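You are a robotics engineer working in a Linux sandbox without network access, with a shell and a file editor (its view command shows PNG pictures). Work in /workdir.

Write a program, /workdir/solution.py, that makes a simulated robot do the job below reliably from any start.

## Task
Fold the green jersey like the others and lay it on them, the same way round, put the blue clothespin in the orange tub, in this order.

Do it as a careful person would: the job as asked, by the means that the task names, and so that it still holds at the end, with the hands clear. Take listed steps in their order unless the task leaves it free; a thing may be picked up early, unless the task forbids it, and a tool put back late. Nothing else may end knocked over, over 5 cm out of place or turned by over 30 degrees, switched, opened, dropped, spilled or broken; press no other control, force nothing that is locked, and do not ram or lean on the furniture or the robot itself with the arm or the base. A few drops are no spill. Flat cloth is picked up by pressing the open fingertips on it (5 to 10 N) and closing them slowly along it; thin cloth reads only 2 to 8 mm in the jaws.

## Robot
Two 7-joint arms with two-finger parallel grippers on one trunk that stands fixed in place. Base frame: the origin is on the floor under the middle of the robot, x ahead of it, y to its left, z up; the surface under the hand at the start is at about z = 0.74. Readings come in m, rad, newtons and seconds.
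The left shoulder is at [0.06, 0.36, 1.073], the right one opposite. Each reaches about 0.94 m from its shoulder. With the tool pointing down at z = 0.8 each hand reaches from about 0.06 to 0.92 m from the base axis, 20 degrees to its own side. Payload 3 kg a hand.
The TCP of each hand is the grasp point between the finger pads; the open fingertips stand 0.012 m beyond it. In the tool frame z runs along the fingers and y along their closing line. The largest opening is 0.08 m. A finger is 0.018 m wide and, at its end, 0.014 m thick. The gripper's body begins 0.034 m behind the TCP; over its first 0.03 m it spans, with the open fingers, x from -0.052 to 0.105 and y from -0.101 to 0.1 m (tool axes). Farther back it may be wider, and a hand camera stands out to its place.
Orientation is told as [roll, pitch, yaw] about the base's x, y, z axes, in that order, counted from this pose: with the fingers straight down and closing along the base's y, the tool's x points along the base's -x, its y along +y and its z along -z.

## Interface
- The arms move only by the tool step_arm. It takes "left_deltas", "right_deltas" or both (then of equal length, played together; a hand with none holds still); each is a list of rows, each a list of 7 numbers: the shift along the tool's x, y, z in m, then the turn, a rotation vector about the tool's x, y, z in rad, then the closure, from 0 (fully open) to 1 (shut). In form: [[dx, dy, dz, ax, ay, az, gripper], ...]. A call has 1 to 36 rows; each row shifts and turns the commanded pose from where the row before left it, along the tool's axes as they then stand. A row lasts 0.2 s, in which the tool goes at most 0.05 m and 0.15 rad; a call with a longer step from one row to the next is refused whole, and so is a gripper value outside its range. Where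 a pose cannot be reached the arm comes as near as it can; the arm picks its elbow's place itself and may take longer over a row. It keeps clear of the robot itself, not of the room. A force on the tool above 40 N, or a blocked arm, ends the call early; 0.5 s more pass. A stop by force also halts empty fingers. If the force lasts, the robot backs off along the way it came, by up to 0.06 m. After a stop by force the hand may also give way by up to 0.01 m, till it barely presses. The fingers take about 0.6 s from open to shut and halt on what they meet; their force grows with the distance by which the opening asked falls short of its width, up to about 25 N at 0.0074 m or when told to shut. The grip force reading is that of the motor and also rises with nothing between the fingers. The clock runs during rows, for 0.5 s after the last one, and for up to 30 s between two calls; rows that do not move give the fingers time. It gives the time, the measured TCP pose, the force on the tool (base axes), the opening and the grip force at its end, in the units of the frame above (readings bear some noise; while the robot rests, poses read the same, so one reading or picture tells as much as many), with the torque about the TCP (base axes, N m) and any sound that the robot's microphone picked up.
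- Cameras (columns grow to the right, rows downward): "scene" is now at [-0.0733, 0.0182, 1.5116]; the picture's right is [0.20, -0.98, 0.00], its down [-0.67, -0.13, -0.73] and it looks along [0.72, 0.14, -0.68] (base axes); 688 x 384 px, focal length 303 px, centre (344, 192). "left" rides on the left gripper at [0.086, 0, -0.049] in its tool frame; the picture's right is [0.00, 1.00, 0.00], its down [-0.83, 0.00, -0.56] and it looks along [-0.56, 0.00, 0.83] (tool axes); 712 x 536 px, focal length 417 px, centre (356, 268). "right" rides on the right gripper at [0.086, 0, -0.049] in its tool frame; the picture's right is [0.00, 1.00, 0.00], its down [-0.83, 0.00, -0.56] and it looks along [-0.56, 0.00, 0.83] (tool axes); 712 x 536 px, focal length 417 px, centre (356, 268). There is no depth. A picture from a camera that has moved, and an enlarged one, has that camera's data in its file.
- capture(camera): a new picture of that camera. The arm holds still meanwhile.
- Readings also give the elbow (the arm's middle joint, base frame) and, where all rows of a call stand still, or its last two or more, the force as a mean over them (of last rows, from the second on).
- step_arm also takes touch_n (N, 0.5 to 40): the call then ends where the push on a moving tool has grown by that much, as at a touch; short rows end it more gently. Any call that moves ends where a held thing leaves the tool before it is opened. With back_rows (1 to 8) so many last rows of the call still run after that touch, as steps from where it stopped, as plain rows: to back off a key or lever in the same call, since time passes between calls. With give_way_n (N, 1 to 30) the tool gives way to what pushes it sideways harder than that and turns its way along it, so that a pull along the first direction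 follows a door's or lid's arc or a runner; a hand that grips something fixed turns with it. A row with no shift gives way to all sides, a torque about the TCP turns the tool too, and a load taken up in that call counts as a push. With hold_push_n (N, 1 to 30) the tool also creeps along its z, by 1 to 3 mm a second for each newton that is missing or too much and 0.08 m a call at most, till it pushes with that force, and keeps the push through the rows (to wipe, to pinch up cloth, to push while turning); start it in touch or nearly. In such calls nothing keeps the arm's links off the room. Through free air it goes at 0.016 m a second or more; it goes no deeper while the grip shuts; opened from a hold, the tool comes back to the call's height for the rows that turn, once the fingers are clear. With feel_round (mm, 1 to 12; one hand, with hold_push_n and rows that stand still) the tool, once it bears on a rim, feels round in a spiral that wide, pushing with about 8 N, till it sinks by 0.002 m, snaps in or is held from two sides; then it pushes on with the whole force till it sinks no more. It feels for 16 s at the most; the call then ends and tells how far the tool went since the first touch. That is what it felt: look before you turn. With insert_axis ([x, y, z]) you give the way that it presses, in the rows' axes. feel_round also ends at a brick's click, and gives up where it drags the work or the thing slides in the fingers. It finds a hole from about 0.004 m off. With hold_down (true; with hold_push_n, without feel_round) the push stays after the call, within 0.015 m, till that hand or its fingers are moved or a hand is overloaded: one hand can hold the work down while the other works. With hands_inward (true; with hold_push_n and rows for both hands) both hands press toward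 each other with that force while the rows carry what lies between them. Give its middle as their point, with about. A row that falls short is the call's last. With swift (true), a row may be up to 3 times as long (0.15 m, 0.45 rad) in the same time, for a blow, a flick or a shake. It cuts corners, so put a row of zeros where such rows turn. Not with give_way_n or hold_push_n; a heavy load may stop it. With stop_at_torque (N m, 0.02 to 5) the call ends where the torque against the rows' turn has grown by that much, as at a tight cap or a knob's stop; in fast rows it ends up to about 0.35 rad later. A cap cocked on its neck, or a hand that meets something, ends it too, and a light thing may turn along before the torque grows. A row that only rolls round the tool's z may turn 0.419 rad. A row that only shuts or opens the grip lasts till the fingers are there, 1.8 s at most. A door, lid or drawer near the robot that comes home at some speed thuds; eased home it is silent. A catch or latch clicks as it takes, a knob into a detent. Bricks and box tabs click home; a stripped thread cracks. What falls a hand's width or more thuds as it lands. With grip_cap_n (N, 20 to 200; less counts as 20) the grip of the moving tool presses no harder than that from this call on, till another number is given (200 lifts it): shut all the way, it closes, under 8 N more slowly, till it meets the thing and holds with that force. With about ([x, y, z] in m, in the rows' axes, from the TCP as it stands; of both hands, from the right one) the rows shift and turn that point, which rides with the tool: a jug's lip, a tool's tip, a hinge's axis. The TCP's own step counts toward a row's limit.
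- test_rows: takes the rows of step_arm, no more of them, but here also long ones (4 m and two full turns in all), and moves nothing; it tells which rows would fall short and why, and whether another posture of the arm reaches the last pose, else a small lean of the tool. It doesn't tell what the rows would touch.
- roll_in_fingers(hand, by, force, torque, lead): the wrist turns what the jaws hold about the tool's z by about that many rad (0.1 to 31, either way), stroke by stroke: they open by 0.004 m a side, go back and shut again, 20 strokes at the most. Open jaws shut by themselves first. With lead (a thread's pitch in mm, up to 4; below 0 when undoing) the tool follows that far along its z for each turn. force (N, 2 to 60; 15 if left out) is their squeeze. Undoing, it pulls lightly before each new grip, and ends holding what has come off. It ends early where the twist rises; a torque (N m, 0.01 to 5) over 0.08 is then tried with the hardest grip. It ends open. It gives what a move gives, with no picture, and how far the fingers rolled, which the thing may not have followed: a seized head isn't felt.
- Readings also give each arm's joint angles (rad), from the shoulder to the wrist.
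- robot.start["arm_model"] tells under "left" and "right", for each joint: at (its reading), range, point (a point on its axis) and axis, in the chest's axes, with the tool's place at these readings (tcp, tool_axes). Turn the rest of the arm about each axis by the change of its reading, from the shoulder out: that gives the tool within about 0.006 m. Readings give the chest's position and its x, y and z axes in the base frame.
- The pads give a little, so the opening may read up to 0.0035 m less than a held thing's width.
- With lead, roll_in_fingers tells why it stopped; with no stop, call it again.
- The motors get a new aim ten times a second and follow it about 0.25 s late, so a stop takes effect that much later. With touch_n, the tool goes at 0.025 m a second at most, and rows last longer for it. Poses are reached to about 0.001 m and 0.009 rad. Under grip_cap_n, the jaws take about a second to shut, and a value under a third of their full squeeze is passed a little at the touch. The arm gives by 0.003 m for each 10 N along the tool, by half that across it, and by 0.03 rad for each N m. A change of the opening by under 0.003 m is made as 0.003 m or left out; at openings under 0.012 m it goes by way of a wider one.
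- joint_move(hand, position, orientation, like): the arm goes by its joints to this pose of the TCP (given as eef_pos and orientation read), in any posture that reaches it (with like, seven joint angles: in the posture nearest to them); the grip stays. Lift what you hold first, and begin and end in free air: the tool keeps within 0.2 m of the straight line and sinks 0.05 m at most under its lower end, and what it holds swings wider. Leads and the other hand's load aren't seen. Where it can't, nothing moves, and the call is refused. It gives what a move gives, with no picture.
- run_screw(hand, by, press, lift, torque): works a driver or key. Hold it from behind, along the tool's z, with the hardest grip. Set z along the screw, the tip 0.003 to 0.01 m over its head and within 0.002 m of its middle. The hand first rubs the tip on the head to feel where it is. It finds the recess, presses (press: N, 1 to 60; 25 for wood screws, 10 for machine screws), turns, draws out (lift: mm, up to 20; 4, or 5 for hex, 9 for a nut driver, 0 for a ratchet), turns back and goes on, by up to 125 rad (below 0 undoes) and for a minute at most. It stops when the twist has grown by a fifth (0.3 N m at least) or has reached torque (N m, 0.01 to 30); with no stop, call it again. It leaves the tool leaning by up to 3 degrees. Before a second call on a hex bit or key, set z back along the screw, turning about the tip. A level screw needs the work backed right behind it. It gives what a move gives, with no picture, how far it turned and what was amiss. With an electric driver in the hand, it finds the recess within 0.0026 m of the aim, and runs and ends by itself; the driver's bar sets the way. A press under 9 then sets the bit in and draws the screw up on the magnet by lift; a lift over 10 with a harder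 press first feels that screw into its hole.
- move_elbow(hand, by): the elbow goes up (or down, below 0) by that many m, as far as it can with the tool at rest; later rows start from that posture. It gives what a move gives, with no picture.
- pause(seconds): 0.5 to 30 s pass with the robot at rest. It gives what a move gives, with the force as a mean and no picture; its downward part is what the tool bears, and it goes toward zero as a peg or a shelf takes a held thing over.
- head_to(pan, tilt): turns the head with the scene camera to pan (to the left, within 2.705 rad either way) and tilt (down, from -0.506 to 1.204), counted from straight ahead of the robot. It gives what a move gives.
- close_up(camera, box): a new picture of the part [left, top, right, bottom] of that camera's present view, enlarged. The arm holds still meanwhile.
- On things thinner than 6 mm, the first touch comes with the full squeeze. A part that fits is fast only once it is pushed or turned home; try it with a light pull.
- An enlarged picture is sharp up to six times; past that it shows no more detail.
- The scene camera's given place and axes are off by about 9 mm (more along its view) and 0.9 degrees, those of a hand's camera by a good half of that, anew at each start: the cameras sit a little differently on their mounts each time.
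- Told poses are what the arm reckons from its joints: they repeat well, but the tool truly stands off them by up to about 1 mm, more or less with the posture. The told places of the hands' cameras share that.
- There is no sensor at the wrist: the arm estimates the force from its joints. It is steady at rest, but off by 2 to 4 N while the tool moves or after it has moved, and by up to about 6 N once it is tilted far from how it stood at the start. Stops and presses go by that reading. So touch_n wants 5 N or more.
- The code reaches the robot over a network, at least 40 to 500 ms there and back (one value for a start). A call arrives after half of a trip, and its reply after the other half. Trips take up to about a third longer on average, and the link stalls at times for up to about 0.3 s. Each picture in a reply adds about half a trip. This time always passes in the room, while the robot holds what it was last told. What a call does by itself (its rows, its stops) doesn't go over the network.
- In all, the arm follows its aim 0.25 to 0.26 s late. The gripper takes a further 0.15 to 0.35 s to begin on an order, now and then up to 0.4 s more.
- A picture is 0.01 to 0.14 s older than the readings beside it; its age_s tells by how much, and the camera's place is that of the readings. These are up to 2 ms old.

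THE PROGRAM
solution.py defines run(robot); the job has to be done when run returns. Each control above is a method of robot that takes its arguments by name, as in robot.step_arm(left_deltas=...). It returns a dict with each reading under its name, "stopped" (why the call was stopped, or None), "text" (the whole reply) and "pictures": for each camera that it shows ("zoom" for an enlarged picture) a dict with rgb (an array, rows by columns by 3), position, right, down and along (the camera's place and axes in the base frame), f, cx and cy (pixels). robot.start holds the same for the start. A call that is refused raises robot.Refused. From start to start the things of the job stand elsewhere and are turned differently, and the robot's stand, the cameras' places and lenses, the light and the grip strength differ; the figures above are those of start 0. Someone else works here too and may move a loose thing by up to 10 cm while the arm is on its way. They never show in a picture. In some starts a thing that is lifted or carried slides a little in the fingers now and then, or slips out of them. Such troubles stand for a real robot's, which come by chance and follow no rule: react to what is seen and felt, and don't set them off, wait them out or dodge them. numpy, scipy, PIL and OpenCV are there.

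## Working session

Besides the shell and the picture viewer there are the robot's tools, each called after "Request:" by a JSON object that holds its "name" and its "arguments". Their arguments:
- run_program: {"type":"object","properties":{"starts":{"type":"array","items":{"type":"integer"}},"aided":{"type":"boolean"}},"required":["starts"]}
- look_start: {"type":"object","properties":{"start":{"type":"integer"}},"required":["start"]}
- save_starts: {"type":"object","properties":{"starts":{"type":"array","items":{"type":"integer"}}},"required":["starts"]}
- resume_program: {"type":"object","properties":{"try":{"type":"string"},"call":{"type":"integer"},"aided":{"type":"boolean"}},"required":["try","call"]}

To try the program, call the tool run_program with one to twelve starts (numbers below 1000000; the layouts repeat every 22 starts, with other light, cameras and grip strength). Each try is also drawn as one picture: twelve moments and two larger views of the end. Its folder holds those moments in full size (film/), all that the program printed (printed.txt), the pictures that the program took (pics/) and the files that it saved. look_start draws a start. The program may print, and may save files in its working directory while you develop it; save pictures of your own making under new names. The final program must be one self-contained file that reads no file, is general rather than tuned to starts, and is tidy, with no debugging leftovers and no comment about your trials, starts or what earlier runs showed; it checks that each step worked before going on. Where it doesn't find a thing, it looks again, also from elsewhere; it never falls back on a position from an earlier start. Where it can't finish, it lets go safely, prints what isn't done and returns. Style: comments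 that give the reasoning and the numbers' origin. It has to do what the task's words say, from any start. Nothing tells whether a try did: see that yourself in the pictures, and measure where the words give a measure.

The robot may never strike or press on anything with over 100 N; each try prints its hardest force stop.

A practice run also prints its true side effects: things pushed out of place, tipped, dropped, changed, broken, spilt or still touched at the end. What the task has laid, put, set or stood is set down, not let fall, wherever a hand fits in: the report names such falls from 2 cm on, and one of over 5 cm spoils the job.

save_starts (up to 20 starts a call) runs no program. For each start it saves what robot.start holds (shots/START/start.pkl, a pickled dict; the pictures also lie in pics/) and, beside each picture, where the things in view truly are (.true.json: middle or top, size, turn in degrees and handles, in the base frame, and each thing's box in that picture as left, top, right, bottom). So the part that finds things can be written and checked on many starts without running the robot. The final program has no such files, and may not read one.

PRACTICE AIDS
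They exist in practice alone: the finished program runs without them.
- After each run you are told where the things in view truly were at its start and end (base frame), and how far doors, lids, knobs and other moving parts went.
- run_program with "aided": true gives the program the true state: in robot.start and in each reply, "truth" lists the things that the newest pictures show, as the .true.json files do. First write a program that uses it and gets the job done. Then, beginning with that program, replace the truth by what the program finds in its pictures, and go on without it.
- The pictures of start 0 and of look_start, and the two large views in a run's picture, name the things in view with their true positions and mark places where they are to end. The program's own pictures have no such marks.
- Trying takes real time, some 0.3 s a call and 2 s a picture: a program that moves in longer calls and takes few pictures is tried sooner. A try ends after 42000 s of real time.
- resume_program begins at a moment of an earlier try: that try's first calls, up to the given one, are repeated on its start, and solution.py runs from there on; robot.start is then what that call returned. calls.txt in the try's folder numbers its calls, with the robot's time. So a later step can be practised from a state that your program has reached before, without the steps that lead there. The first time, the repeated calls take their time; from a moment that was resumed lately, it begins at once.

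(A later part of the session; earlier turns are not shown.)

```bash
cd /workdir; sed -n 380,760p src/b_job.py
```

```text
                return distance(self.arms.at('left'), self.arms.at('right'))
            self.arms.move({'right': [To(gap=0.065), To(at - 0.14 * along, rows=3)]})
            tip = self.lowest_corner()[0]
        raise Setback('the hanging corner could not be caught')

    def sweep(self, ys, yaws, path):
        """Both hands, each at its own y, follow one path of (x, z, rows)."""
        ways = {hand: [] for hand in HANDS}
        for x, z, rows in path:
            for hand in HANDS:
                pose = reaching(hand, [x, ys[hand], z], yaws[hand])
                at = [x, ys[hand], max(z, TABLE + 0.012 + body_depth(pose))]
                ways[hand].append(To(at, pose, rows=rows))
        return ways

    def lay_away(self, ys, yaws, far):
        """Lowers the hanging jersey in front of the table and draws it over the front edge, which
        smooths it; the side that faced the robot comes to lie on top."""
        near = self.front - 0.05
        self.arms.move(self.sweep(ys, yaws, [(near, 1.0, 4), (near + 0.09, 0.88, 4),
                                             (far - 0.1, 0.80, 6), (far, 0.768, 4)]))
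        self.arms.release(HANDS)

    def spread(self):
        """From any heap to the jersey lying flat, held up by a shoulder and the hem corner below."""
        length = self.take_diagonal()
        if length < 0.46:       # from a cuff to the far hem corner is over 0.5 m
            raise Setback('the jersey was not taken by a tip')
        # Held by a cuff and the far hem corner, the jersey hangs doubled along that diagonal.
        # Laid toward the robot it shows its collar and the other shoulder.
        middle = np.clip(-0.04, self.hem + 0.235, self.hem + 0.27)
        ys = {hand: middle + SIDE[hand] * (length - 0.025) / 2 for hand in HANDS}
        slack = {hand: ys[hand] - 0.03 * SIDE[hand] for hand in HANDS}
        ways = self.sweep(slack, ACROSS, [(0.72, 1.14, 1)])
        near = 0.46 + 0.4 * (self.front - 0.51)
        rest = self.sweep(ys, ACROSS, [(0.72, 1.14, 2), (near + 0.36, 1.07, 4),
                                       (near + 0.16, 0.86, 7), (near, 0.80, 5)])
        self.arms.move(ways)
        self.arms.move(rest)
        self.arms.move({'left': [To([self.front + 0.01, ys['left'] - 0.015, 0.79], rows=3),
                                 To(gap=0.03), To([self.front + 0.01, ys['left'], 0.86], rows=2),
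                                 To([0.69, middle + 0.24, 1.05], posture(-90), OPEN)]})
        outline = self.cloth([self.arms.picture('left')])[0]
        guesses = []
        for yaw in (20, 45, 70):
            turn = Frame((0, 0), yaw)
            cuff = outline[np.argmax(outline @ turn.world((0.9, 0.44)))]
            guesses.append(Frame(cuff - turn.world(CUFF_TOP), yaw))
        shape = polyline([CUFF_LOW, CUFF_TOP, SEAM, COLLAR, NECK, mirrored(COLLAR)])
        jersey, share = match(shape, outline, guesses, self.front)
        corner = self.arms.at('right')[:2]
        require(share > 0.75 and distance(jersey.world(HEM_CORNER), corner) < 0.15,
                'the shoulder was not found')
        shoulder = outline[np.argmin(distance(outline, jersey.world(SHOULDER_HOLD)))]
        spot = shoulder - 0.018 * heading(jersey.yaw)
        pose = gripping('left', [*spot, TABLE + 0.011], jersey.yaw, 90)
        if pose is None:
            raise Setback('the shoulder is out of reach')
        pose[0] = wrap(pose[0], -130, 180)      # with the camera away from the other hand
        self.arms.pinch({'left': (spot, pose)}, jersey.origin)
        # The hand turns along with the jersey, so that the cloth is not twisted in its hold.
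        self.hold_up({'left': np.clip(pose[0] + 90 - jersey.yaw, -125, -90), 'right': 90}, spot)

    def hold_up(self, yaws, spot):
        ys = {'left': self.hem + 0.40, 'right': self.hem + 0.015}
        ways = self.sweep(ys, yaws, [(self.front - 0.04, 1.2, 6), (self.front - 0.04, 1.2, 2)])
        ways['left'][0] = ways['left'][0]._replace(at=np.add(ways['left'][0].at, [0, -0.04, 0]))
        over = [0.62, ys['left'] - 0.085, 1.0]
        self.arms.move({
            'left': [To([*spot, 0.83], rows=2), To(over, reaching('left', over, yaws['left']))]
                    + ways['left'],
            'right': [To(), To([0.58, ys['right'] - 0.01, 1.0], posture(90))] + ways['right']})
        self.lay_away(ys, yaws, max(0.845, self.front + 0.31))

    def flat_jersey(self):
        """The frame of the jersey (origin in the middle of the hem) lying flat, print up."""
        for _ in range(3):
            outline, white = self.from_above(0.69, self.hem + 0.235)
            shape = polyline([SEAM, COLLAR, NECK] + [mirrored(p) for p in
                             (COLLAR, SEAM, CUFF_TOP, CUFF_LOW, ARMPIT, HEM_CORNER)]
                             + [HEM_CORNER, ARMPIT])
            guess = Frame((outline[:, 0].max() - 0.18, outline[:, 1].min()), 90)
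            jersey, share = match(shape, outline, [guess], self.front)
            if share < 0.6:
                break
            uv = jersey.local(outline)
            if share > 0.72 and len(white) > 500:
                return jersey, uv
            # Print down, or not smooth: turn it over by its near side.
            u = max(crossings(uv, 1, 0.03)[0] + 0.02, self.front + 0.036 - jersey.origin[0])
            self.turn_over(jersey, uv, {'left': max(u, -0.155), 'right': u},
                           max(0.845, self.front + 0.31))
        raise Setback('the jersey did not come to lie flat')

    # ------------------------------------------------------------------------ folding

    def turn_over(self, jersey, uv, u, far):
        """Pinches both ends of a lengthwise line, lifts, and lays the jersey down turned over. The
        strip on the near side of that line hangs down behind and ends folded on top."""
        low, high = crossings(uv, 0, u['right'])[0], crossings(uv, 0, u['left'])[1]
        require(high - low > 0.35, 'the jersey does not lie spread out')
        spots = {'left': jersey.world((u['left'], high - 0.022)),
                 'right': jersey.world((u['right'], low + 0.021))}
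        spots = self.arms.pinch({hand: (spots[hand], posture(ACROSS[hand] + jersey.yaw - 90))
                                 for hand in HANDS}, jersey.world((u['right'], 0.24)))
        ys = {'right': self.hem + 0.02, 'left': self.hem + 0.02 + distance(*spots.values())}
        ways = self.sweep(ys, ACROSS, [(self.front - 0.01, 1.0, 5), (self.front - 0.04, 1.16, 4)])
        self.arms.move({hand: [To([*(spots[hand] - [0.02, 0]), 0.83], rows=3)] + ways[hand]
                        for hand in HANDS})
        self.lay_away(ys, ACROSS, far)

    def fold_far_side(self):
        jersey, uv = self.flat_jersey()
        # The near side lies smoothest, so the flap is measured from there.
        hem = crossings(uv, 1, 0.03)[0] + HEM_CORNER[0] - self.width / 2
        u = {'left': 0.002 - self.width / 2, 'right': np.clip(hem, -0.125, -0.075)}
        self.turn_over(jersey, uv, u, max(0.86, self.front + 0.32))

    def folded_length(self, outline, sides):
        """A frame along one or both long edges of a lengthwise fold, with its origin on the hem;
        and the outline in that frame."""
        rough = Frame((outline[:, 0].mean(), outline[:, 1].min()), 90)
        slope, offset = np.mean([edge_line(rough.local(outline), side, 0.05, 0.41)
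                                 for side in sides], axis=0)
        frame = Frame(rough.world((offset, 0)), 90 - np.degrees(slope))
        uv = frame.local(outline)
        left, right = crossings(uv, 1, 0.08)
        hem = np.median([crossings(uv, 0, u)[0] for u in np.linspace(left, right, 13)[2:-2]])
        frame.origin = frame.world((0, hem))
        return frame, frame.local(outline)

    def fold_near_side(self):
        crease, uv = self.folded_length(self.from_above(0.69, self.hem + 0.235)[0], [1])
        flaws = [collar_offset(uv, -self.width / 2), uv[:, 1].max() - FLAT_LENGTH,
                 crossings(uv, 1, 0.04)[0] + self.width / 2 + HEM_CORNER[0]]
        require(np.abs(flaws).max() < 0.03, 'the first side fold is crooked')
        corner = uv[np.argmin(uv.sum(axis=1))]
        u = max(uv[:, 0].min() + 0.022, self.front + 0.028 - crease.world((0, 0.33))[0])
        sleeve = np.array([u, np.mean(crossings(uv[uv[:, 1] > 0.2], 0, u))])
        holds = {'left': sleeve, 'right': corner + [0.014, 0.018]}
        spots = {hand: (crease.world(holds[hand]), posture(ACROSS[hand] + crease.yaw - 90))
                 for hand in HANDS}
        spots = self.arms.pinch(spots, crease.world((0, 0.3)))
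        # Closing from 0.04 m, the jaws gather half of that from the jersey's side.
        holds = {hand: crease.local(spots[hand]) + [0.02, 0] for hand in HANDS}
        # The jersey is drawn toward the robot first, so that both hands can reach its far side;
        # and to the right, if the pile allows it and the right hand would not reach the collar.
        x = self.front + 0.012 + self.width
        beside = polyline(self.pile.corners()[[0, 1, 2, 3, 0]])
        free = np.max(beside[beside[:, 0] < x + 0.03, 1], initial=-1) + 0.025
        drawn = Frame((x, min(crease.origin[1], max(free, -0.15))), 90)
        ways = {}
        for hand, (u, v) in holds.items():
            radius = -self.width - u
            way = [To([*crease.world((u - 0.03, v)), 0.77], rows=2),
                   To([*drawn.world((u, v)), 0.772], posture(ACROSS[hand]), rows=6)]
            for turn in np.radians([40, 75, 105, 135]):
                place = drawn.world((-self.width - radius * np.cos(turn), v))
                way.append(To([*place, 0.757 + max(0.025, 0.8 * radius * np.sin(turn))], rows=2))
            # The bend takes up a little cloth, and the sleeve ends on top of the other one.
            short, z = (0.004, 0.772) if hand == 'left' else (0.008, 0.765)
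            ways[hand] = way + [To([*drawn.world((radius - self.width - short, v)), z], rows=2)]
        self.arms.move(ways)
        cuff = self.arms.at('left')[:2]
        self.arms.release(HANDS, onward=(0.035, 0))
        self.arms.wipe('left', cuff - [0.055, 0], cuff + [0.05, 0], TABLE + 0.029, opening=0.01)

    def strip(self):
        """The frame of the jersey folded lengthwise, and its outline in that frame."""
        outline = self.from_above(self.front + 0.13, self.hem + 0.235, z=TABLE + 0.008)[0]
        strip, uv = self.folded_length(outline, [-1, 1])
        flaws = [np.ptp(crossings(uv, 1, v)) - self.width for v in (0.03, 0.24, 0.42)]
        flaws += [collar_offset(uv, 0), uv[:, 1].max() - FLAT_LENGTH]
        require(np.abs(flaws).max() < 0.03, 'the second side fold is crooked')
        return strip, uv

    def take_shoulders(self, strip, uv):
        """Pinches both corners of the collar end. The hands are close together here: the right
        one comes in low from the robot's side and always stays under the left arm."""
        near, far = crossings(uv, 1, 0.41)
        spots = {hand: strip.world((u, crossings(uv, 0, u)[1] - 0.018))
                 for hand, u in (('left', far - 0.019), ('right', near + 0.019))}
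        for toward in strip.yaw - 90 + np.arange(15, 50, 5):
            poses = {'left': posture(strip.yaw - 270), 'right': posture(toward + 180, 36, toward)}
            if in_reach('right', [*spots['right'], TABLE + 0.012], poses['right']):
                break
        x, y = spots['right']
        self.arms.move({'left': [To([*spots['left'], 0.98], poses['left'], 0.04)],
                        'right': [To([x, -0.15, 0.93], posture(175), 0.04)]})
        self.arms.move({'right': [To([x - 0.01, y - 0.15, 0.80], posture(180, 30, -10)),
                                  To([x, y, 0.782], poses['right'])]})
        spots = self.arms.pinch({hand: (spots[hand], poses[hand]) for hand in HANDS},
                                strip.world((0, 0.3)), thick=0.001, above=0.025)
        return {hand: strip.local(spots[hand]) for hand in HANDS}, poses

    def fold_in_half(self):
        strip, uv = self.strip()
        holds, poses = self.take_shoulders(strip, uv)
        held, length = np.mean([v for _, v in holds.values()]), uv[:, 1].max()

        def through(path, aside=0.0):
            ways = {hand: [] for hand in HANDS}
            for v, z, rows in path:
                for hand, (u, own) in holds.items():
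                    at = [*strip.world((u + aside, v + own - held)), z]
                    pose = posture(strip.yaw + 90, 36 + 6 * (z > 0.9), -10)
                    if hand == 'left':
                        pose = reaching(hand, at, poses[hand][0])
                    elif v > held - 0.05:
                        pose = poses[hand]
                    ways[hand].append(To(at, pose, rows=rows))
            self.arms.move(ways)

        # Lifting the collar end by 0.2 m draws the hem 0.1 m after it. It is drawn on till the
        # left hand can reach it, at y = -0.10.
        pull = max(0.0, -0.10 - strip.origin[1] - 0.10)
        hem = 0.10 + pull
        through([(held - 0.005, 0.80, 3), (held, 0.95, 6), (held + pull, 0.95, 1 + int(pull / 0.025)),
                 (hem + length / 2, 0.935, 5), (hem + 0.15, 0.905, 4)])
        aside, hem = self.hem_under_hands(strip, hem)
        aside -= np.mean([u for u, _ in holds.values()])
        end = hem + length - held + 0.012
        through([(end + 0.05, 0.85, 4), (end + 0.012, 0.80, 3), (end, 0.775, 3)], aside)
        self.arms.release(HANDS, onward=-0.035 * heading(strip.yaw))
        x, y = strip.world((aside, hem + length / 4))
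        self.arms.move({'right': [To(self.arms.at('right') - [0.03, 0.1, 0], posture(175, 22, -40)),
                                  To([x - 0.03, y - 0.3, 1.0], posture(150))],
                        'left': [To(), To([self.arms.at('left')[0], y + 0.05, 0.98])]})
        self.arms.rest(['left'])
        return Frame((x, y), strip.yaw - 180)

    def hem_under_hands(self, strip, expected):
        """The middle of the hem, which wanders sideways as it is drawn along."""
        mask = footprint(self.arms.picture('right'), 'green', TABLE + 0.006)
        uv = strip.local(places(mask))
        uv = uv[(abs(uv[:, 0]) < 0.15) & (abs(uv[:, 1] - expected) < 0.08)]
        require(len(uv) > 200, 'the hem is not under the hands')
        hem = np.median([crossings(uv, 0, u)[0] for u in np.linspace(-0.06, 0.05, 11)])
        edges = np.median([crossings(uv, 1, hem + v) for v in (0.015, 0.025, 0.035)], axis=0)
        return edges.mean(), hem

    # ------------------------------------------------------------------------ onto the pile

    def folded(self, guess, z):
        """The rectangle of the folded jersey, with v toward its collar; and its outline."""
        outline = self.cloth([self.arms.look('right', guess.origin, 90)], z)[0]
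        bundle = squared(outline, guess.yaw)
        require(abs(bundle.size - self.pile.size).max() < 0.03,
                'the jersey is not folded to the size of the others')
        return bundle, bundle.local(outline)

    def drag_pile(self, goal):
        """Slides the pile under the open fingertips. They grip it better than the table does,
        so with 8 N it follows them, turns included, and nothing on it shifts."""
        pile, turn = self.pile, wrap(goal.yaw - self.pile.yaw)
        far = max(pile, goal, key=lambda end: distance(end.origin, SHOULDER['right'][:2]))
        toward = bearing('right', far.origin)
        beyond = distance(far.origin, SHOULDER['right'][:2]) - 0.77
        spot = far.origin - np.clip(beyond, 0, 0.06) * heading(toward)
        tilt = np.hypot(*reaching('right', [*spot, PILE_TOP], toward)[1:])
        way = []
        for part in np.linspace(0, 1, 4 + int(distance(pile.origin, goal.origin) / 0.02)):
            frame = Frame(pile.origin + part * (goal.origin - pile.origin), pile.yaw + part * turn)
            way.append((frame.world(far.local(spot)),
                        posture(wrap(frame.yaw - far.yaw) + toward, tilt)))
        xy, pose = way[0]
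        self.arms.move({'right': [To([*xy, PILE_TOP + 0.1], pose, OPEN),
                                  To([*xy, PILE_TOP + 0.05], rows=2)]})
        require(self.arms.move({'right': [To([*xy, PILE_TOP], rows=10)]}, touch_n=6),
                'the pile is not under the hand')
        z = self.arms.at('right')[2]
        self.arms.move({'right': [To(rows=3)] + [To([*xy, z], pose) for xy, pose in way[1:]]},
                       hold_push_n=8)
        self.arms.release(['right'], OPEN)
        self.pile = Frame(goal.origin, goal.yaw, pile.size)

    def fetch_pile(self, bundle):
        """Brings the pile next to the bundle, and turns its collar end toward the left hand."""
        goal = Frame((self.front + 0.10, min(-0.29, bundle.corners()[:, 1].min() - 0.19)), 25)
        self.locate_pile()
        for _ in range(3):
            before = self.pile
            self.pile_home = self.pile_home or before
            self.drag_pile(goal)
            self.locate_pile()
            if distance(self.pile.origin, goal.origin) < 0.02 and abs(self.pile.yaw - goal.yaw) < 10:
                return
        raise Setback('the pile could not be drawn near')

    def return_pile(self):
        if self.pile_home:
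            self.drag_pile(self.pile_home)
            self.pile_home = None

    def take_bundle(self, bundle, uv):
        """Scoops up both corners of the collar end; held there, no flap can fall open. The outer
        fingers come down beyond the hem, or it would stay behind."""
        holds = {}
        for hand in HANDS:
            u = -SIDE[hand] * (bundle.size[0] / 2 - 0.024)
            holds[hand] = bundle.world((u, crossings(uv, 0, u)[1] - 0.027))
        leaning = [posture(bundle.yaw - 90, tilt, bundle.yaw + 90) for tilt in range(0, 37, 3)]
        poses = {'right': posture(bundle.yaw + 90, 30),
                 'left': next((pose for pose in leaning if
                               in_reach('left', [*holds['left'], TABLE], pose)), leaning[-1])}
        x, y = holds['right']
        self.arms.move({'left': [To([*holds['left'], 0.98], poses['left'], 0.064)],
                        'right': [To([x, y - 0.25, 0.93], posture(0), 0.064)]})
        self.arms.move({'right': [To([x - 0.01, y - 0.1, 0.87], poses['right']), To([x, y, 0.82])]})
        holds = self.arms.pinch({hand: (holds[hand], poses[hand]) for hand in HANDS},
                                bundle.origin, 0.064, 0.005, 0.002, 0.05)
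        return {hand: bundle.local(holds[hand]) for hand in HANDS}

    def lay_on_pile(self, bundle, uv):
        """Lifts the bundle till it hangs, swings it round, and lays it down crease first."""
        holds, pile = self.take_bundle(bundle, uv), self.pile
        held = np.mean([v for _, v in holds.values()])
        hang = bundle.size[1] / 2 + held - GATHERED

        def through(path):
            ways = {hand: [] for hand in HANDS}
            for frame, back, z, rows in path:
                for hand in HANDS:
                    xy = frame.world(holds[hand] - [0, back])
                    pose = posture(frame.yaw + 90, 30 if frame is bundle else 15)
                    if hand == 'left':      # with reach to spare for wiping out the tab
                        pose = reaching(hand, [*xy + 0.05 * frame.axes[1], z], frame.yaw - 90)
                    ways[hand].append(To([*xy, z], pose, rows=rows))
            self.arms.move(ways)

        top = PILE_TOP + hang + 0.035
        path = [(bundle, 0.005, 0.80, 3), (bundle, 0.06, 0.91, 4), (bundle, 0.10, top, 4)]
        start, end = bundle.world((0, held - 0.10)), pile.world((0, -bundle.size[1] / 2))
        for part in (0.25, 0.5, 0.75, 1):
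            frame = Frame(start + part * (end - start), bundle.yaw + part * wrap(pile.yaw - bundle.yaw))
            path.append((frame, held, top, 4))
        through(path)
        self.hanging()
        through([(pile, GATHERED + back, PILE_TOP + height, rows) for back, height, rows in
                 [(hang, hang + 0.015, 3), (hang - 0.025, hang - 0.015, 3), (0.09, 0.115, 4),
                  (0.04, 0.075, 3), (0.012, 0.045, 3), (0.0, 0.03, 2)]])
        self.arms.release(HANDS, 0.04, 0.05 * pile.axes[1])
        self.arms.rest(['left'])
        self.hanging()
        self.arms.wipe('right', pile.world((0, 0.005)), pile.world((0, pile.size[1] / 2 + 0.012)),
                       PILE_TOP + 0.039, posture(pile.yaw), OPEN)

    def hanging(self):
        pass

    def check_on_pile(self):
        laid = self.folded(self.pile, PILE_TOP + 0.012)[0]
        require(abs(self.pile.local(laid.origin)).max() < 0.025, 'the folded jersey lies askew')

    def fold_and_lay(self):
        self.width = self.pile.size[0] + 0.004
        self.spread()
        self.fold_far_side()
        self.fold_near_side()
        bundle, uv = self.folded(self.fold_in_half(), TABLE + 0.010)
        self.fetch_pile(bundle)
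        self.lay_on_pile(bundle, uv)
        self.check_on_pile()
        self.heap = None


def run(robot):
    job = Job(robot)
    steps = [('find the things', job.survey), ('make room', job.clear_table),
             ('fold the jersey and lay it on the pile', job.fold_and_lay),
             ('put the pile back', job.return_pile),
             ('put the tub back', job.return_tub), ('put the clothespin in the tub', job.pin_into_tub)]
    for number, (name, step) in enumerate(steps):
        try:
            step()
        except (Setback, robot.Refused) as trouble:
            print(f'Not done: {"; ".join(name for name, _ in steps[number:])} ({trouble}).')
            job.let_go()
            break
    job.arms.rest()
```

```bash
cd /workdir; cat src/c_dev.py src/g_dev.py src/h_probe.py; cat tools/fake.py tools/sum.sh tools/topv.py tools/pic.py tools/mont.py
```

```text
# ============================================================================ development only
import os, time, traceback, re
LOG = open('log.txt', 'w')
def log(*a):
    print(*[np.round(x, 3).tolist() if isinstance(x, (np.ndarray, float, np.floating)) else x for x in a], file=LOG, flush=True)
Frame.__repr__ = lambda s: f'F({s.origin[0]:.3f},{s.origin[1]:.3f} {s.yaw:.1f}' + ('' if s.size is None else f' {s.size[0]:.3f}x{s.size[1]:.3f}') + ')'
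class Spy:
    def __init__(s, r): s.r, s.start, s.Refused, s.n, s.truth = r, r.start, r.Refused, 0, {}; s.note(r.start)
    def note(s, r):
        for t in r.get('truth') or []: s.truth[t['name']] = t
    def __getattr__(s, name):
        def call(**k):
            t = time.time(); s.n += 1; r = getattr(s.r, name)(**k); s.note(r)
            who = [f.name for f in traceback.extract_stack() if f.name not in ('call', 'move', 'run', '<module>', 'wrapped', 'picture', '<lambda>', '<listcomp>')][-2:]
            msg = f'#{s.n} {"/".join(who)} {name if name != "step_arm" else ""} {k.get("camera", "")} real {time.time() - t:.0f} t {r.get("t")}'
            if name == 'step_arm':
                for h in HANDS:
                    if h + '_deltas' in k: msg += f' | {h[0]} n{len(k[h + "_deltas"])} {r[h + "_eef_pos"]} F{r[h + "_force"]} gap {r[h + "_finger_gap"]} q{np.round(r[h + "_joint angles"], 1).tolist()}'
                extra = [l[:230] for l in r['text'].split('\n') if l and not l.startswith(('t:', 'left_', 'right_', 'chest', 'head', 'left joints', 'right joints'))]
                if r['stopped'] or extra: msg += f' !! {r["stopped"]} {extra}'
            log(msg); return r
        return call
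def spied(owner, name, show=lambda r: r):
    f = getattr(owner, name) if owner else globals()[name]
    def wrapped(*a, **k):
        r = f(*a, **k); log('  ', name, show(r)); return r
    setattr(owner, name, wrapped) if owner else globals().__setitem__(name, wrapped)
for n in ('find_pile', 'find_thing', 'match', 'squared'): spied(None, n)
spied(None, 'table_edge', lambda r: r and round(r, 3))
spied(Job, 'parking'); spied(Job, 'hem_under_hands', lambda r: np.array(r))
spied(Job, 'strip', lambda r: (r[0], [np.round(crossings(r[1], 1, v), 3).tolist() for v in (0.03, 0.24, 0.42)], round(r[1][:, 1].max(), 3)))
_low = Job.lowest_corner
def _lowest(self):
    r = _low(self); J = self.robot.truth.get('green soccer jersey')
    log('   lowest', r[0], 'breadth', r[1], 'true', min(J['own_corners'], key=lambda c: c[2]) if J else None); return r
Job.lowest_corner = _lowest
_cloth = Job.cloth; COUNT = [0]
def _save(self, pictures, z=TABLE + 0.005):
    img = redraw(pictures[0], np.ascontiguousarray(pictures[0]['rgb']), z)
    if len(pictures) == 2:
        c = int((MAP_CORNER[1] - (pictures[0]['position'][1] + pictures[1]['position'][1]) / 2) / CELL)
        img[:, c:] = redraw(pictures[1], np.ascontiguousarray(pictures[1]['rgb']), z)[:, c:]
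    who = [f.name for f in traceback.extract_stack() if f.name not in ('_save', 'from_above', 'wrapped')][-1]
    COUNT[0] += 1
    try: r = _cloth(self, pictures, z); y = (r[0][:, 1].min() + r[0][:, 1].max()) / 2
    except Setback: r = None; y = 0
    c = int(np.clip((MAP_CORNER[1] - y) / CELL - 150, 0, 700))
    cv2.imwrite(f'top{COUNT[0]:02d}_{who}.png', img[60:320, c:c + 300, ::-1])
    J = self.robot.truth.get('green soccer jersey')
    if J: log('   J', {k: J[k] for k in ('own_corners', 'neck', 'top_z', 'lies_open')})
    if r is None: raise Setback('the jersey is not where it should be')
    return r
Job.cloth = _save
_init = Setback.__init__
def _said(self, *a): log('SETBACK', *a); Exception.__init__(self, *a)
Setback.__init__ = _said
START = int(re.findall(r'\d+', os.getcwd())[-1])
_run = run
def run(robot):
    spy = Spy(robot)
    try: _run(spy)
    except Exception: log(traceback.format_exc()); raise
    log('end', {k: (t.get('centre'), t.get('yaw')) for k, t in spy.truth.items() if 'centre' in t})

# ---- soft checks and extra pictures
_require = require
def require(ok, msg):
    if ('fold' in msg or 'askew' in msg):
        import sys
        loc = sys._getframe(1).f_locals
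        if 'flaws' in loc: log('FLAWS', msg, np.array(loc['flaws']))
        if not ok: log('SOFT', msg)
    else: _require(ok, msg)
def snap(self, xy=None):
    xy = (self.arms.at('right')[:2] + self.arms.at('left')[:2]) / 2 if xy is None else xy
    self.robot.head_to(pan=float(np.arctan2(xy[1], xy[0] + 0.07)), tilt=0.68)
    self.arms.picture('scene', [214, 102, 474, 272])
def truth(self, tag):
    log('PILE', tag, self.pile, [(k[7:11], t['centre'], t['yaw'] + 90) for k, t in getattr(self.robot, 'truth', {}).items() if 'folded' in k])
def _hanging(self): snap(self, self.pile.origin)
Job.hanging = _hanging
_folded = Job.folded
def _fold(self, guess, z):
    r = _folded(self, guess, z); laid = r[0]
    if z > 0.77: log('LAID', self.pile.local(laid.origin), wrap(laid.yaw - self.pile.yaw), laid.size, self.pile.size); truth(self, 'laid'); snap(self, self.pile.origin)
    else: log('BUNDLE', laid, self.pile.size)
    return r
Job.folded = _fold
_back = Job.return_pile
def _ret(self):
    home = self.pile_home; _back(self)
    if home:
        self.cloth([self.arms.look('right', self.pile.origin, 90)], PILE_TOP + 0.012); log('HOME', home); truth(self, 'back')
Job.return_pile = _ret

CASES = [([0.632, 0.088, -97.5, 0.213, 0.243], [[0.7062, -0.0025, 0.7612], [0.5381, 0.0059, 0.762]], [[0.3, 1.1, 0.3, 1.3, -0.4, 0.8, -2.6], [1.3, 0.8, -0.6, 2.2, -0.5, -0.0, 1.5]]), ([0.632, 0.112, -93.9, 0.221, 0.243], [[0.7152, 0.0166, 0.7592], [0.5396, 0.0272, 0.7614]], [[0.2, 1.1, 0.3, 1.3, -0.4, 0.9, -2.5], [1.3, 0.8, -0.6, 2.1, -0.4, -0.0, 1.4]]), ([0.611, 0.022, -86.6, 0.215, 0.242], [[0.702, -0.0673, 0.7603], [0.5342, -0.0728, 0.7619]], [[0.4, 1.2, 0.4, 1.0, -0.4, 1.0, -2.3], [1.2, 0.8, -0.6, 2.4, -0.2, -0.3, 1.0]]), ([0.644, 0.043, -90.0, 0.204, 0.234], [[0.7242, -0.0467, 0.7598], [0.5672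, -0.0435, 0.7616]], [[0.5, 1.2, 0.2, 1.0, -0.2, 1.0, -2.5], [1.2, 0.8, -0.5, 2.2, 0.1, -0.2, 0.8]]), ([0.64, 0.035, -88.0, 0.21, 0.225], [[0.7272, -0.0441, 0.7598], [0.564, -0.051, 0.7616]], [[0.4, 1.2, 0.3, 1.0, -0.3, 0.9, -2.4], [1.1, 0.8, -0.5, 2.3, 0.1, -0.2, 0.7]]), ([0.65, 0.024, -90.7, 0.202, 0.233], [[0.7301, -0.0617, 0.7612], [0.5727, -0.0543, 0.7617]], [[0.2, 1.3, 0.7, 1.0, -0.9, 1.0, -2.3], [1.1, 0.8, -0.5, 2.2, 0.1, -0.2, 0.8]]), ([0.632, 0.031, -90.7, 0.197, 0.242], [[0.7059, -0.0633, 0.76], [0.5572, -0.0563, 0.7618]], [[0.3, 1.2, 0.5, 1.0, -0.6, 1.0, -2.4], [1.2, 0.8, -0.6, 2.3, -0.3, -0.2, 1.2]]), ([0.618, 0.03, -88.1, 0.213, 0.245], [[0.7065, -0.0611, 0.7599], [0.5387, -0.0629, 0.762]], [[0.4, 1.2, 0.3, 1.0, -0.4, 1.0, -2.4], [1.2, 0.8, -0.7, 2.3, -0.3, -0.3, 1.1]]), ([0.607, 0.039, -88.0, 0.208, 0.23], [[0.6924, -0.0404, 0.7594], [0.5323, -0.0487, 0.762]], [[0.4, 1.1, 0.2, 1.2, -0.3, 0.9, -2.4], [1.3, 0.8, -0.8, 2.3, -0.6, -0.3, 1.4]]), ([0.633, 0.031, -88.7, 0.204, 0.235], [[0.7154, -0.0578, 0.7621], [0.5579, -0.055, 0.7627]], [[0.3, 1.2, 0.4, 1.0, -0.5, 1.0, -2.4], [1.1, 0.8, -0.5, 2.3, -0.0, -0.2, 0.8]])]
def truth(self, tag):
    T = self.robot.truth
    red, blue = [Frame(T[f'folded {c} soccer jersey']['centre'][:2], T[f'folded {c} soccer jersey']['yaw'] + 90) for c in ('red', 'blue')]
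    log('PILE', tag, 'red', red, 'rel', self.pile.local(red.origin), round(wrap(red.yaw - self.pile.yaw)), 'blue', red.local(blue.origin), wrap(blue.yaw - red.yaw))
def look2(self, tag):
    self.arms.look('right', self.pile.origin, 90); truth(self, tag)
def lay_ways(bundle, holds, pile, variant, squeeze):
    held = np.mean([v for _, v in holds.values()]); hang = bundle.size[1] / 2 + held - GATHERED
    top = PILE_TOP + hang + 0.035; turn = wrap(pile.yaw - bundle.yaw)
    back, early = (0.10, 0) if variant < 2 else (0.03, 0.25)
    def frame(xy, part): return Frame(xy, bundle.yaw + part * turn)
    start, end = bundle.world((0, held - back)), pile.world((0, -bundle.size[1] / 2))
    path = [(frame(bundle.world((0, held - 0.6 * back)), 0), held, 0.91, 0), (frame(start, early), held, top, early)]
    for part in (0.33, 0.67, 1):
        p = early + part * (1 - early); path.append((frame(start + part * (end - start), p), held, top, p))
    path += [(pile, GATHERED + b, PILE_TOP + h, 1) for b, h in [(hang - 0.025, hang - 0.015), (0.09, 0.115), (0.0, 0.03)]]
    ways = {hand: [] for hand in HANDS}
    for f, b, z, part in path:
        for hand in HANDS:
            xy = f.world(holds[hand] - [-SIDE[hand] * squeeze / 2, b])
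            pose = posture(f.yaw + 90, 30 if variant or part == 0 else 15)
            if hand == 'left': pose = reaching(hand, [*xy + 0.05 * f.axes[1], z], f.yaw - 90, 24 * part * (variant > 0))
            ways[hand].append(To([*xy, z], pose))
    return ways
def probe(robot):
    job = Job(robot); job.locate_heap()
    job.pan = np.arctan2(job.heap.origin[1], job.heap.origin[0] + 0.07)
    job.pile = job.search(find_pile, 'the pile', job.overview(job.pan))[0]; job.locate_pile(); truth(job, 'start')
    home = job.pile; away = Frame((home.origin[0] - 0.12, home.origin[1] - 0.09), home.yaw + 40)
    for push in (8, 16, 24, 4):
        for goal in (away, home):
            PUSH[0] = push; job.drag_pile(goal); look2(job, f'N{push}'); job.locate_pile()
    job.arms.rest()
    b, at, q = CASES[START % 10]
    bundle = Frame(b[:2], b[2], np.array(b[3:]))
    holds = {hand: bundle.local(p[:2]) for hand, p in zip(HANDS, at)}
    poses = {'left': posture(bundle.yaw - 90), 'right': posture(bundle.yaw + 90, 30)}
    job.arms.move({'left': [To([*at[0][:2], 0.98], poses['left'], 0.01)], 'right': [To([at[1][0], at[1][1] - 0.25, 0.93], posture(0), 0.01)]})
    job.arms.move({'right': [To([at[1][0] - 0.01, at[1][1] - 0.1, 0.89], poses['right']), To([*at[1][:2], 0.87])]})
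    job.arms.move({'left': [To([*at[0][:2], 0.87])]})
    for hand, p, like in zip(HANDS, at, q):
        try:
            job.arms.readings = robot.joint_move(hand=hand, position=[*p[:2], 0.87], orientation=job.arms.readings[hand + '_orientation'], like=like)
        except Exception as e: log('refused', str(e)[:200])
        log(hand, np.round(job.arms.readings[hand + '_joint angles'], 1), like)
    for variant in (0, 1, 2):
        for squeeze in (0, 0.015, 0.03):
            rows = job.arms.rows(lay_ways(bundle, holds, Frame((0.617, -0.29), 23), variant, squeeze))[0]
            r = robot.test_rows(**{h + '_deltas': rows[h][:36] for h in HANDS})
            log('TEST', variant, squeeze, len(rows['left']), r['text'][:260].replace('\n', ' / '))
PUSH = [8]
_move = Arms.move
def _mv(self, ways, **o):
    if 'hold_push_n' in o: o['hold_push_n'] = PUSH[0]
    return _move(self, ways, **o)
Arms.move = _mv
_run = probe
"""Stand-in robot: perfect kinematics, flat pictures; the jersey's shape is set per stage. usage: fake.py layout..."""
import sys,glob,json,pickle,os,traceback; sys.path.insert(0,'/workdir')
import lib, numpy as np, cv2
from scipy.spatial.transform import Rotation as Rot
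src=open('/workdir/src/a_base.py').read()+open('/workdir/src/b_job.py').read()+''.join(open('/workdir/src/'+f).read() for f in os.environ.get('X','').split())
A=np.array
def layout(n,G):
    T={}
    for f in glob.glob(f'/workdir/shots/{n}/pics/*.true.json')+glob.glob(f'/workdir/shots/{n}/*.true.json'):
        t=json.load(open(f)); t=t if isinstance(t,list) else t.get('things',t)
        for x in t: T[x['name']]=x
    st=pickle.load(open(f'/workdir/shots/{n}/start.pkl','rb'))
    known={3:(.754,-.469,16),8:(.75,-.65,19),10:(.785,-.642,28),11:(.84,-.36,-16),12:(.80,-.632,-2),13:(.843,-.747,-30),14:(.788,-.604,-8),20:(.793,-.696,-14)}
    P=[v for k,v in T.items() if 'folded red' in k]
    if P: pile=(*P[0]['centre'][:2],P[0]['yaw']+90)
    elif n in known: pile=known[n]
    else:
        p=G['find_pile'](st['pictures']['scene']); 
        if p is None:
            o=G['outlines'](G['footprint'](st['pictures']['scene'],'red',0.775))[0]; r=G['rectangle'](o); pile=(*r.origin,G['wrap'](r.yaw,0,90))
        else: pile=(*p.origin,p.yaw)
    return st,T,pile
class Fake:
    class Refused(Exception): pass
    def __init__(s,n,G):
        s.G=G; st,T,pile=layout(n,G); F=G['Frame']; s.start=st
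        s.J=A(T['green soccer jersey']['centre'][:2]); s.front=s.J[0]-0.227
        s.pile=F(pile[:2],pile[2],A([.205,.23])); s.tub=F(T['orange tub']['centre'][:2],T['orange tub']['yaw'],A([.1,.125])); s.pin=F(T['blue clothespin']['centre'][:2],T['blue clothespin']['yaw'],A([.018,.076]))
        s.p={h:A(st[h+'_eef_pos']) for h in('left','right')}; s.R={h:lib.rmat(st[h+'_orientation']) for h in s.p}; s.g={h:0.08 for h in s.p}
        s.kin={h:lib.Kin(st['arm_model'][h]) for h in s.p}; s.q={h:A(st[h+'_joint angles']) for h in s.p}
        s.pan,s.tilt=st['head pan, tilt']; s.held={}; s.t=0; s.hang=False; s.notes=[]; s.green=[s.J+[[-.05,.137],[-.12,0],[-.1,-.11],[.1,-.1],[.11,.04]]]; s.gz=0.75; s.white=[]
    def read(s,**k):
        r={'stopped':None,'text':'','t':s.t}
        for h in s.p:
            r[h+'_eef_pos']=s.p[h].tolist(); r[h+'_orientation']=Rot.from_matrix(s.R[h]@lib.R0).as_euler('xyz').tolist(); r[h+'_finger_gap']=s.g[h]; r[h+'_force']=[0,0,0]
        r.update(k); return r
    def who(s): return '/'.join([f.name for f in traceback.extract_stack() if f.filename=='<string>' and f.name not in('move','run','<lambda>')][-2:])
    def step_arm(s,**k):
        n=0; bad={}
        if 'hold_push_n' in k: s.held['right']=s.pile
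        hs=[h for h in s.p if h+'_deltas' in k]; assert len({len(k[h+'_deltas']) for h in hs})==1
        n=len(k[hs[0]+'_deltas']); assert 1<=n<=36
        for i in range(n):
            for h in hs:
                r=A(k[h+'_deltas'][i]); assert np.isfinite(r).all() and np.linalg.norm(r[:3])<=0.05 and np.linalg.norm(r[3:6])<=0.15 and 0<=r[6]<=1,r
                d=s.R[h]@r[:3]; s.p[h]=s.p[h]+d; turn=s.R[h]@lib.rv2m(r[3:6])@s.R[h].T; s.R[h]=Rot.from_matrix(turn@s.R[h]).as_matrix()
                if h in s.held:
                    o=s.held[h]; new=s.p[h][:2]+(turn@np.r_[o.origin+d[:2]-s.p[h][:2],0])[:2]; o.__init__(new,o.yaw+np.degrees(lib.m2rv(turn)[2]),o.size)
                g=0.08*(1-r[6])
                if g<0.001:
                    if s.g[h]>0.02:
                        for o in(s.pin,s.tub):
                            if o.clearance(s.p[h][:2])<0.004 and s.p[h][2]<0.8: s.held[h]=o; break
                    g=0.015 if s.held.get(h) is s.pin else 0.006
                elif 'hold_push_n' not in k: s.held.pop(h,None)
                s.g[h]=g
                if not os.environ.get('NOIK'):
                    s.q[h],e,er,_=s.kin[h].ik(s.p[h],s.R[h],s.q[h],14)
                    if e>0.008 or er>0.05: s.q[h],e,er,_=s.kin[h].ik(s.p[h],s.R[h],s.q[h],40)
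                    if (e>0.008 or er>0.05) and e+er/5>bad.get(h,(0,))[0]: bad[h]=(float(round(e+er/5,3)),float(round(e,3)),float(round(er,2)),s.p[h].round(3).tolist(),s.q[h].round(1).tolist(),np.flatnonzero(np.minimum(s.q[h]-s.kin[h].rng[:,0],s.kin[h].rng[:,1]-s.q[h])<0.01).tolist())
            dd=np.linalg.norm(s.p['left']-s.p['right'])
            if dd<0.16: bad['near']=round(min(dd,bad.get('near',1)),3)
        if os.environ.get("Q"): s.notes.append(s.who()+str({h:(s.p[h].round(2).tolist(),np.degrees(Rot.from_matrix(s.R[h]@lib.R0).as_euler("xyz")).round().tolist(),s.q[h].round(1).tolist()) for h in hs}))
        if bad: s.notes.append(f'{s.who()} {bad}')
        s.t+=0.2*n+0.9; s.by[s.stage]=s.by.get(s.stage,0)+0.2*n+0.9
        if 'hold_push_n' in k: s.held.pop('right')
        if 'touch_n' in k and 'drag_pile' in s.who(): s.p['right'][2]=0.793; return s.read(stopped='touch')
        return s.read()
    def head_to(s,pan,tilt): s.pan,s.tilt=pan,tilt; s.t+=1; return s.read()
    def cam(s,c):
        if c=='scene':
            R=Rot.from_euler('ZY',[s.pan,s.tilt]).as_matrix(); return dict(position=A([-0.0733,0.0182,1.5116]),right=-R[:,1],down=-R[:,2],along=R[:,0],f=303.,cx=344.,cy=192.),(384,688)
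        R=s.R[c]; return dict(position=s.p[c]+R@[0.086,0,-0.049],right=R@[0,1,0],down=R@[-0.826,0,-0.5636],along=R@[-0.5636,0,0.826],f=417.,cx=356.,cy=268.),(536,712)
    def draw(s,pic,shape):
        im=np.full((*shape,3),(150,150,160),np.uint8)
        def poly(P,z,col):
            P=A(P); P=np.c_[P,np.full(len(P),z)] if P.shape[1]==2 else P
            P=s.G['polyline']([*P,P[0]],0.02); P=P[(P-pic['position'])@pic['along']>0.02]
            if len(P)>2: cv2.fillPoly(im,[np.int32(np.clip(lib.project(pic,P),-5000,5000)*16)],col,shift=4)
        y=s.J[1]; poly([[s.front,y-.64],[s.front+.74,y-.64],[s.front+.74,y+.62],[s.front,y+.62]],0.74,(205,190,160))
        for z in(.745,.755,.765,.776): poly(s.pile.corners(),z,(190,60,60))
        poly(s.pile.world([[-.012,-.115],[.012,-.115],[.02,-.02],[-.02,-.02]]),.776,(240,240,240))
        for z in(.745,.76,.78): poly(s.tub.corners(),z,(220,110,30))
        poly(s.tub.world([[.015,-.038],[.031,-.038],[.031,.038],[.015,.038]]),.756,(220,190,30))
        for z in(.745,.756): poly(s.pin.corners(),z,(30,80,180))
        if s.hang:
            p=s.p['left']; 
            for d in([.04,0,0],[0,.04,0]): poly([p,p+d-A([0,0,.3]),p-[0,0,.55],p-d-A([0,0,.3])],0,(40,140,90))
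        else:
            for g in s.green: poly(g,s.gz,(40,140,90))
            for g in s.white: poly(g,s.gz,(240,240,240))
        pic['rgb']=np.uint8(np.clip(im+np.random.default_rng(0).normal(0,2,im.shape),0,255)); s.t+=0.5; return pic
    def capture(s,camera): return {'pictures':{camera:s.draw(*s.cam(camera))}}
    def close_up(s,camera,box):
        pic,shape=s.cam(camera); k=shape[1]/(box[2]-box[0]); pic['f']*=k; pic['cx']=(pic['cx']-box[0])*k; pic['cy']=(pic['cy']-box[1])*k
        assert box[0]>=0 and box[1]>=0 and box[2]<=shape[1] and box[3]<=shape[0],box
        return {'pictures':{'zoom':s.draw(pic,(int((box[3]-box[1])*k),shape[1]))}}
def go(n):
    G={'START':n}; exec(src,G); f=Fake(n,G); f.by={}; f.stage=''; F=G['Frame']; Job=G['Job']; m=G['mirrored']; jobs=[]
    half=[G[k] for k in('HEM_CORNER','ARMPIT','CUFF_LOW','CUFF_TOP','SEAM','COLLAR')]; full=A(half+[G['NECK']]+[m(p) for p in half[::-1]])
    def hook(name,before=None,after=None):
        if not hasattr(Job,name): return
        g=getattr(Job,name)
        def w(j,*a,**k):
            if not jobs: jobs.append(j)
            old=f.stage; f.stage=name
            if before: before(j)
            r=g(j,*a,**k)
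            if after: after(j)
            f.stage=old; return r
        setattr(Job,name,w)
    def setg(P,white=[],z=0.745): f.green=[P]; f.white=white; f.gz=z; f.hang=False
    rel=G['Arms'].release
    def release(a,hands,*r,**k):
        if f.stage=='take_tip' and 'left' not in hands: f.green=[f.green[0]+[0,0.2]]
        return rel(a,hands,*r,**k)
    G['Arms'].release=release
    for name in('survey','clear_table','spread','return_tub','pin_into_tub','fold_far_side','fold_in_half'): hook(name)
    hook('take_tip',after=lambda j:setattr(f,'hang',True))
    def diag(j):
        mid=np.clip(-0.04,j.hem+0.235,j.hem+0.27); fr=F((0,0),42); fr=F(A([0.46+0.4*(j.front-.51)-.025,mid-0.27])-fr.world(G['HEM_CORNER']),42); setg(fr.world(full))
    hook('take_diagonal',after=diag)
    hook('flat_jersey',before=lambda j:setg(F((max(.845,j.front+.31)-.165,j.hem),90).world(full),[F((.68,j.hem),90).world([[-.04,.15],[.04,.15],[.04,.3],[-.04,.3]])]))
    hook('fold_near_side',before=lambda j:setg(F((max(.86,j.front+.32)-.105,j.hem),90).world([[.105,0],[.105,.455],G['COLLAR'],G['NECK']]+[m(p) for p in half[::-1]])))
    hook('strip',before=lambda j:setg(F((j.front+.012+.105,min(j.hem,-0.122)),90).world([[.105,0],[.105,.455],G['COLLAR'],G['NECK'],m(G['COLLAR']),[-.105,.455],[-.105,0]])))
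    hook('hem_under_hands',before=lambda j:setg(f.green[0]+[0,max(0.1,-0.10-j.hem)]))
    hook('fold_in_half',after=lambda j:setg(F((j.front+.118,max(min(j.hem,-.122)+.1,-.10)+.118),-90,A([.21,.235])).corners(),[F((j.front+.118,max(min(j.hem,-.122)+.1,-.10)+.118),-90).world([[-.012,-.117],[.012,-.117],[.02,-.02],[-.02,-.02]])],0.752))
    hook('lay_on_pile')
    hook('check_on_pile',before=lambda j:setg(F(f.pile.origin+[0.01,0.015],f.pile.yaw+6,f.pile.size).corners(),[f.pile.world([[-.012,-.115],[.012,-.115],[.02,-.02],[-.02,-.02]])],0.793))
    home=f.tub.origin.copy(); hook('spread',before=lambda j:print('   parked tub',home,f.tub.origin.round(3),'pin',f.pin.origin.round(3)))
    try: G['run'](f)
    except Exception: traceback.print_exc()
    j=jobs[0]
    print(f'== {n} t {f.t:.0f} hem {j.hem:.3f} front {j.front:.3f} ends {np.round(j.ends,2)} pile {j.pile.origin.round(3)} {j.pile.yaw:.0f} tub off {np.linalg.norm(f.tub.origin-home):.3f} pin {f.tub.local(f.pin.origin).round(3)}')
    if os.environ.get('T'): print({k:round(v) for k,v in f.by.items()})
    for x in f.notes: print('    ',x)
if __name__=='__main__':
    from multiprocessing import Pool
    import io,contextlib
    def cap(n):
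        b=io.StringIO()
        with contextlib.redirect_stdout(b),contextlib.redirect_stderr(b):
            try: go(n)
            except Exception: traceback.print_exc()
        return b.getvalue()
    with Pool(os.cpu_count()) as P:
        for r in P.imap(cap,[int(a) for a in sys.argv[1:]] or range(22)): print(r,end='')
#!/bin/sh
for d in $(ls -d runs/$1_start* | sort -t t -k3 -n); do s=${d##*start}; echo "== $s L$((s%22)) $(cat $d/printed.txt | head -3 | cut -c1-200)"; grep -h "^PLAN\|SETBACK\|SOFT\|^LAID\|^PILE\|^TUG\|crease \|   hold\|!! [^N]\|out of reach\|Traceback\|Error" $d/log.txt | grep -v "force on the tool changed" | sed 's/F\[[^]]*\]//g; s/q\[[^]]*\]//g; s/ends \[[^]]*\]//; s/front [0-9.]*//' | cut -c1-${2:-230}; done
import sys; sys.path.insert(0,'/workdir/tools'); sys.path.insert(0,'/workdir')
from mont import mont
from pic import pics
import lib, cv2, numpy as np, re, glob
exec(open('/workdir/src/a_base.py').read())
def top(ps,z,x0,y0,w=0.34,h=0.32,c=0.001):
    """top view of one picture, or of a (left,right) pair"""
    out=[]
    for p in ps:
        corner=np.r_[x0+h/2,y0+w/2,z]-p['position']
        M=intrinsics(p)@np.c_[[0,-c,0],[-c,0,0],corner]
        out.append(cv2.warpPerspective(np.ascontiguousarray(p['rgb']),M,(int(w/c),int(h/c)),flags=cv2.INTER_LINEAR|cv2.WARP_INVERSE_MAP)[...,::-1].copy())
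    if len(ps)==2:
        k=int((y0+w/2-(ps[0]['position'][1]+ps[1]['position'][1])/2)/c); out[0][:,k:]=out[1][:,k:]
    px=lambda P: np.int32(np.round(np.c_[(y0+w/2-np.atleast_2d(P)[:,1])/c,(x0+h/2-np.atleast_2d(P)[:,0])/c]))
    return out[0],px
def pair(d,stage,i=-1):
    return [lib.load(pics(d,stage,cam=c)[i]) for c in HANDS]
def hands(d,stage):
    R=[]
    for l in open(f'/workdir/runs/{d}/log.txt'):
        if re.search(stage,l): R.append({m[0]:np.array(eval(m[1])) for m in re.findall(r'\| ([lr]) n\d+ (\[[^]]*\])',l)})
    return R
import re,glob,cv2
def pics(run,stage,cam='right'):
    """the pictures of this camera taken by calls whose log line names the stage"""
    L=[l for l in open(f'/workdir/runs/{run}/log.txt') if re.search(f'capture {cam}' if cam!='zoom' else 'close_up',l)]
    F=[f for f in sorted(glob.glob(f'/workdir/runs/{run}/pics/*_{cam}.png')) if not f.split('/')[-1].startswith('000')]
    return [f for l,f in zip(L,F) if re.search(stage,l)]
import sys,cv2,numpy as np
def mont(ims,cols,out,scale=1.0,labels=None):
    L=[]
    for i,im in enumerate(ims):
        if isinstance(im,str):
            lab=im[-28:]; im=cv2.imread(im)
        else: lab=''
        if labels: lab=labels[i]
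        if im.ndim==2: im=cv2.cvtColor(im,cv2.COLOR_GRAY2BGR)
        im=cv2.resize(im,None,fx=scale,fy=scale,interpolation=cv2.INTER_AREA)
        cv2.putText(im,str(lab),(3,14),0,0.45,(0,0,0),3);cv2.putText(im,str(lab),(3,14),0,0.45,(0,255,255),1)
        L.append(im)
    h=max(i.shape[0] for i in L);w=max(i.shape[1] for i in L)
    rows=(len(L)+cols-1)//cols
    M=np.zeros((rows*h,cols*w,3),np.uint8)
    for i,im in enumerate(L):
        M[i//cols*h:i//cols*h+im.shape[0],i%cols*w:i%cols*w+im.shape[1]]=im
    cv2.imwrite(out,M)
if __name__=='__main__':
    mont(sys.argv[4:],int(sys.argv[2]),sys.argv[1],float(sys.argv[3]))
```

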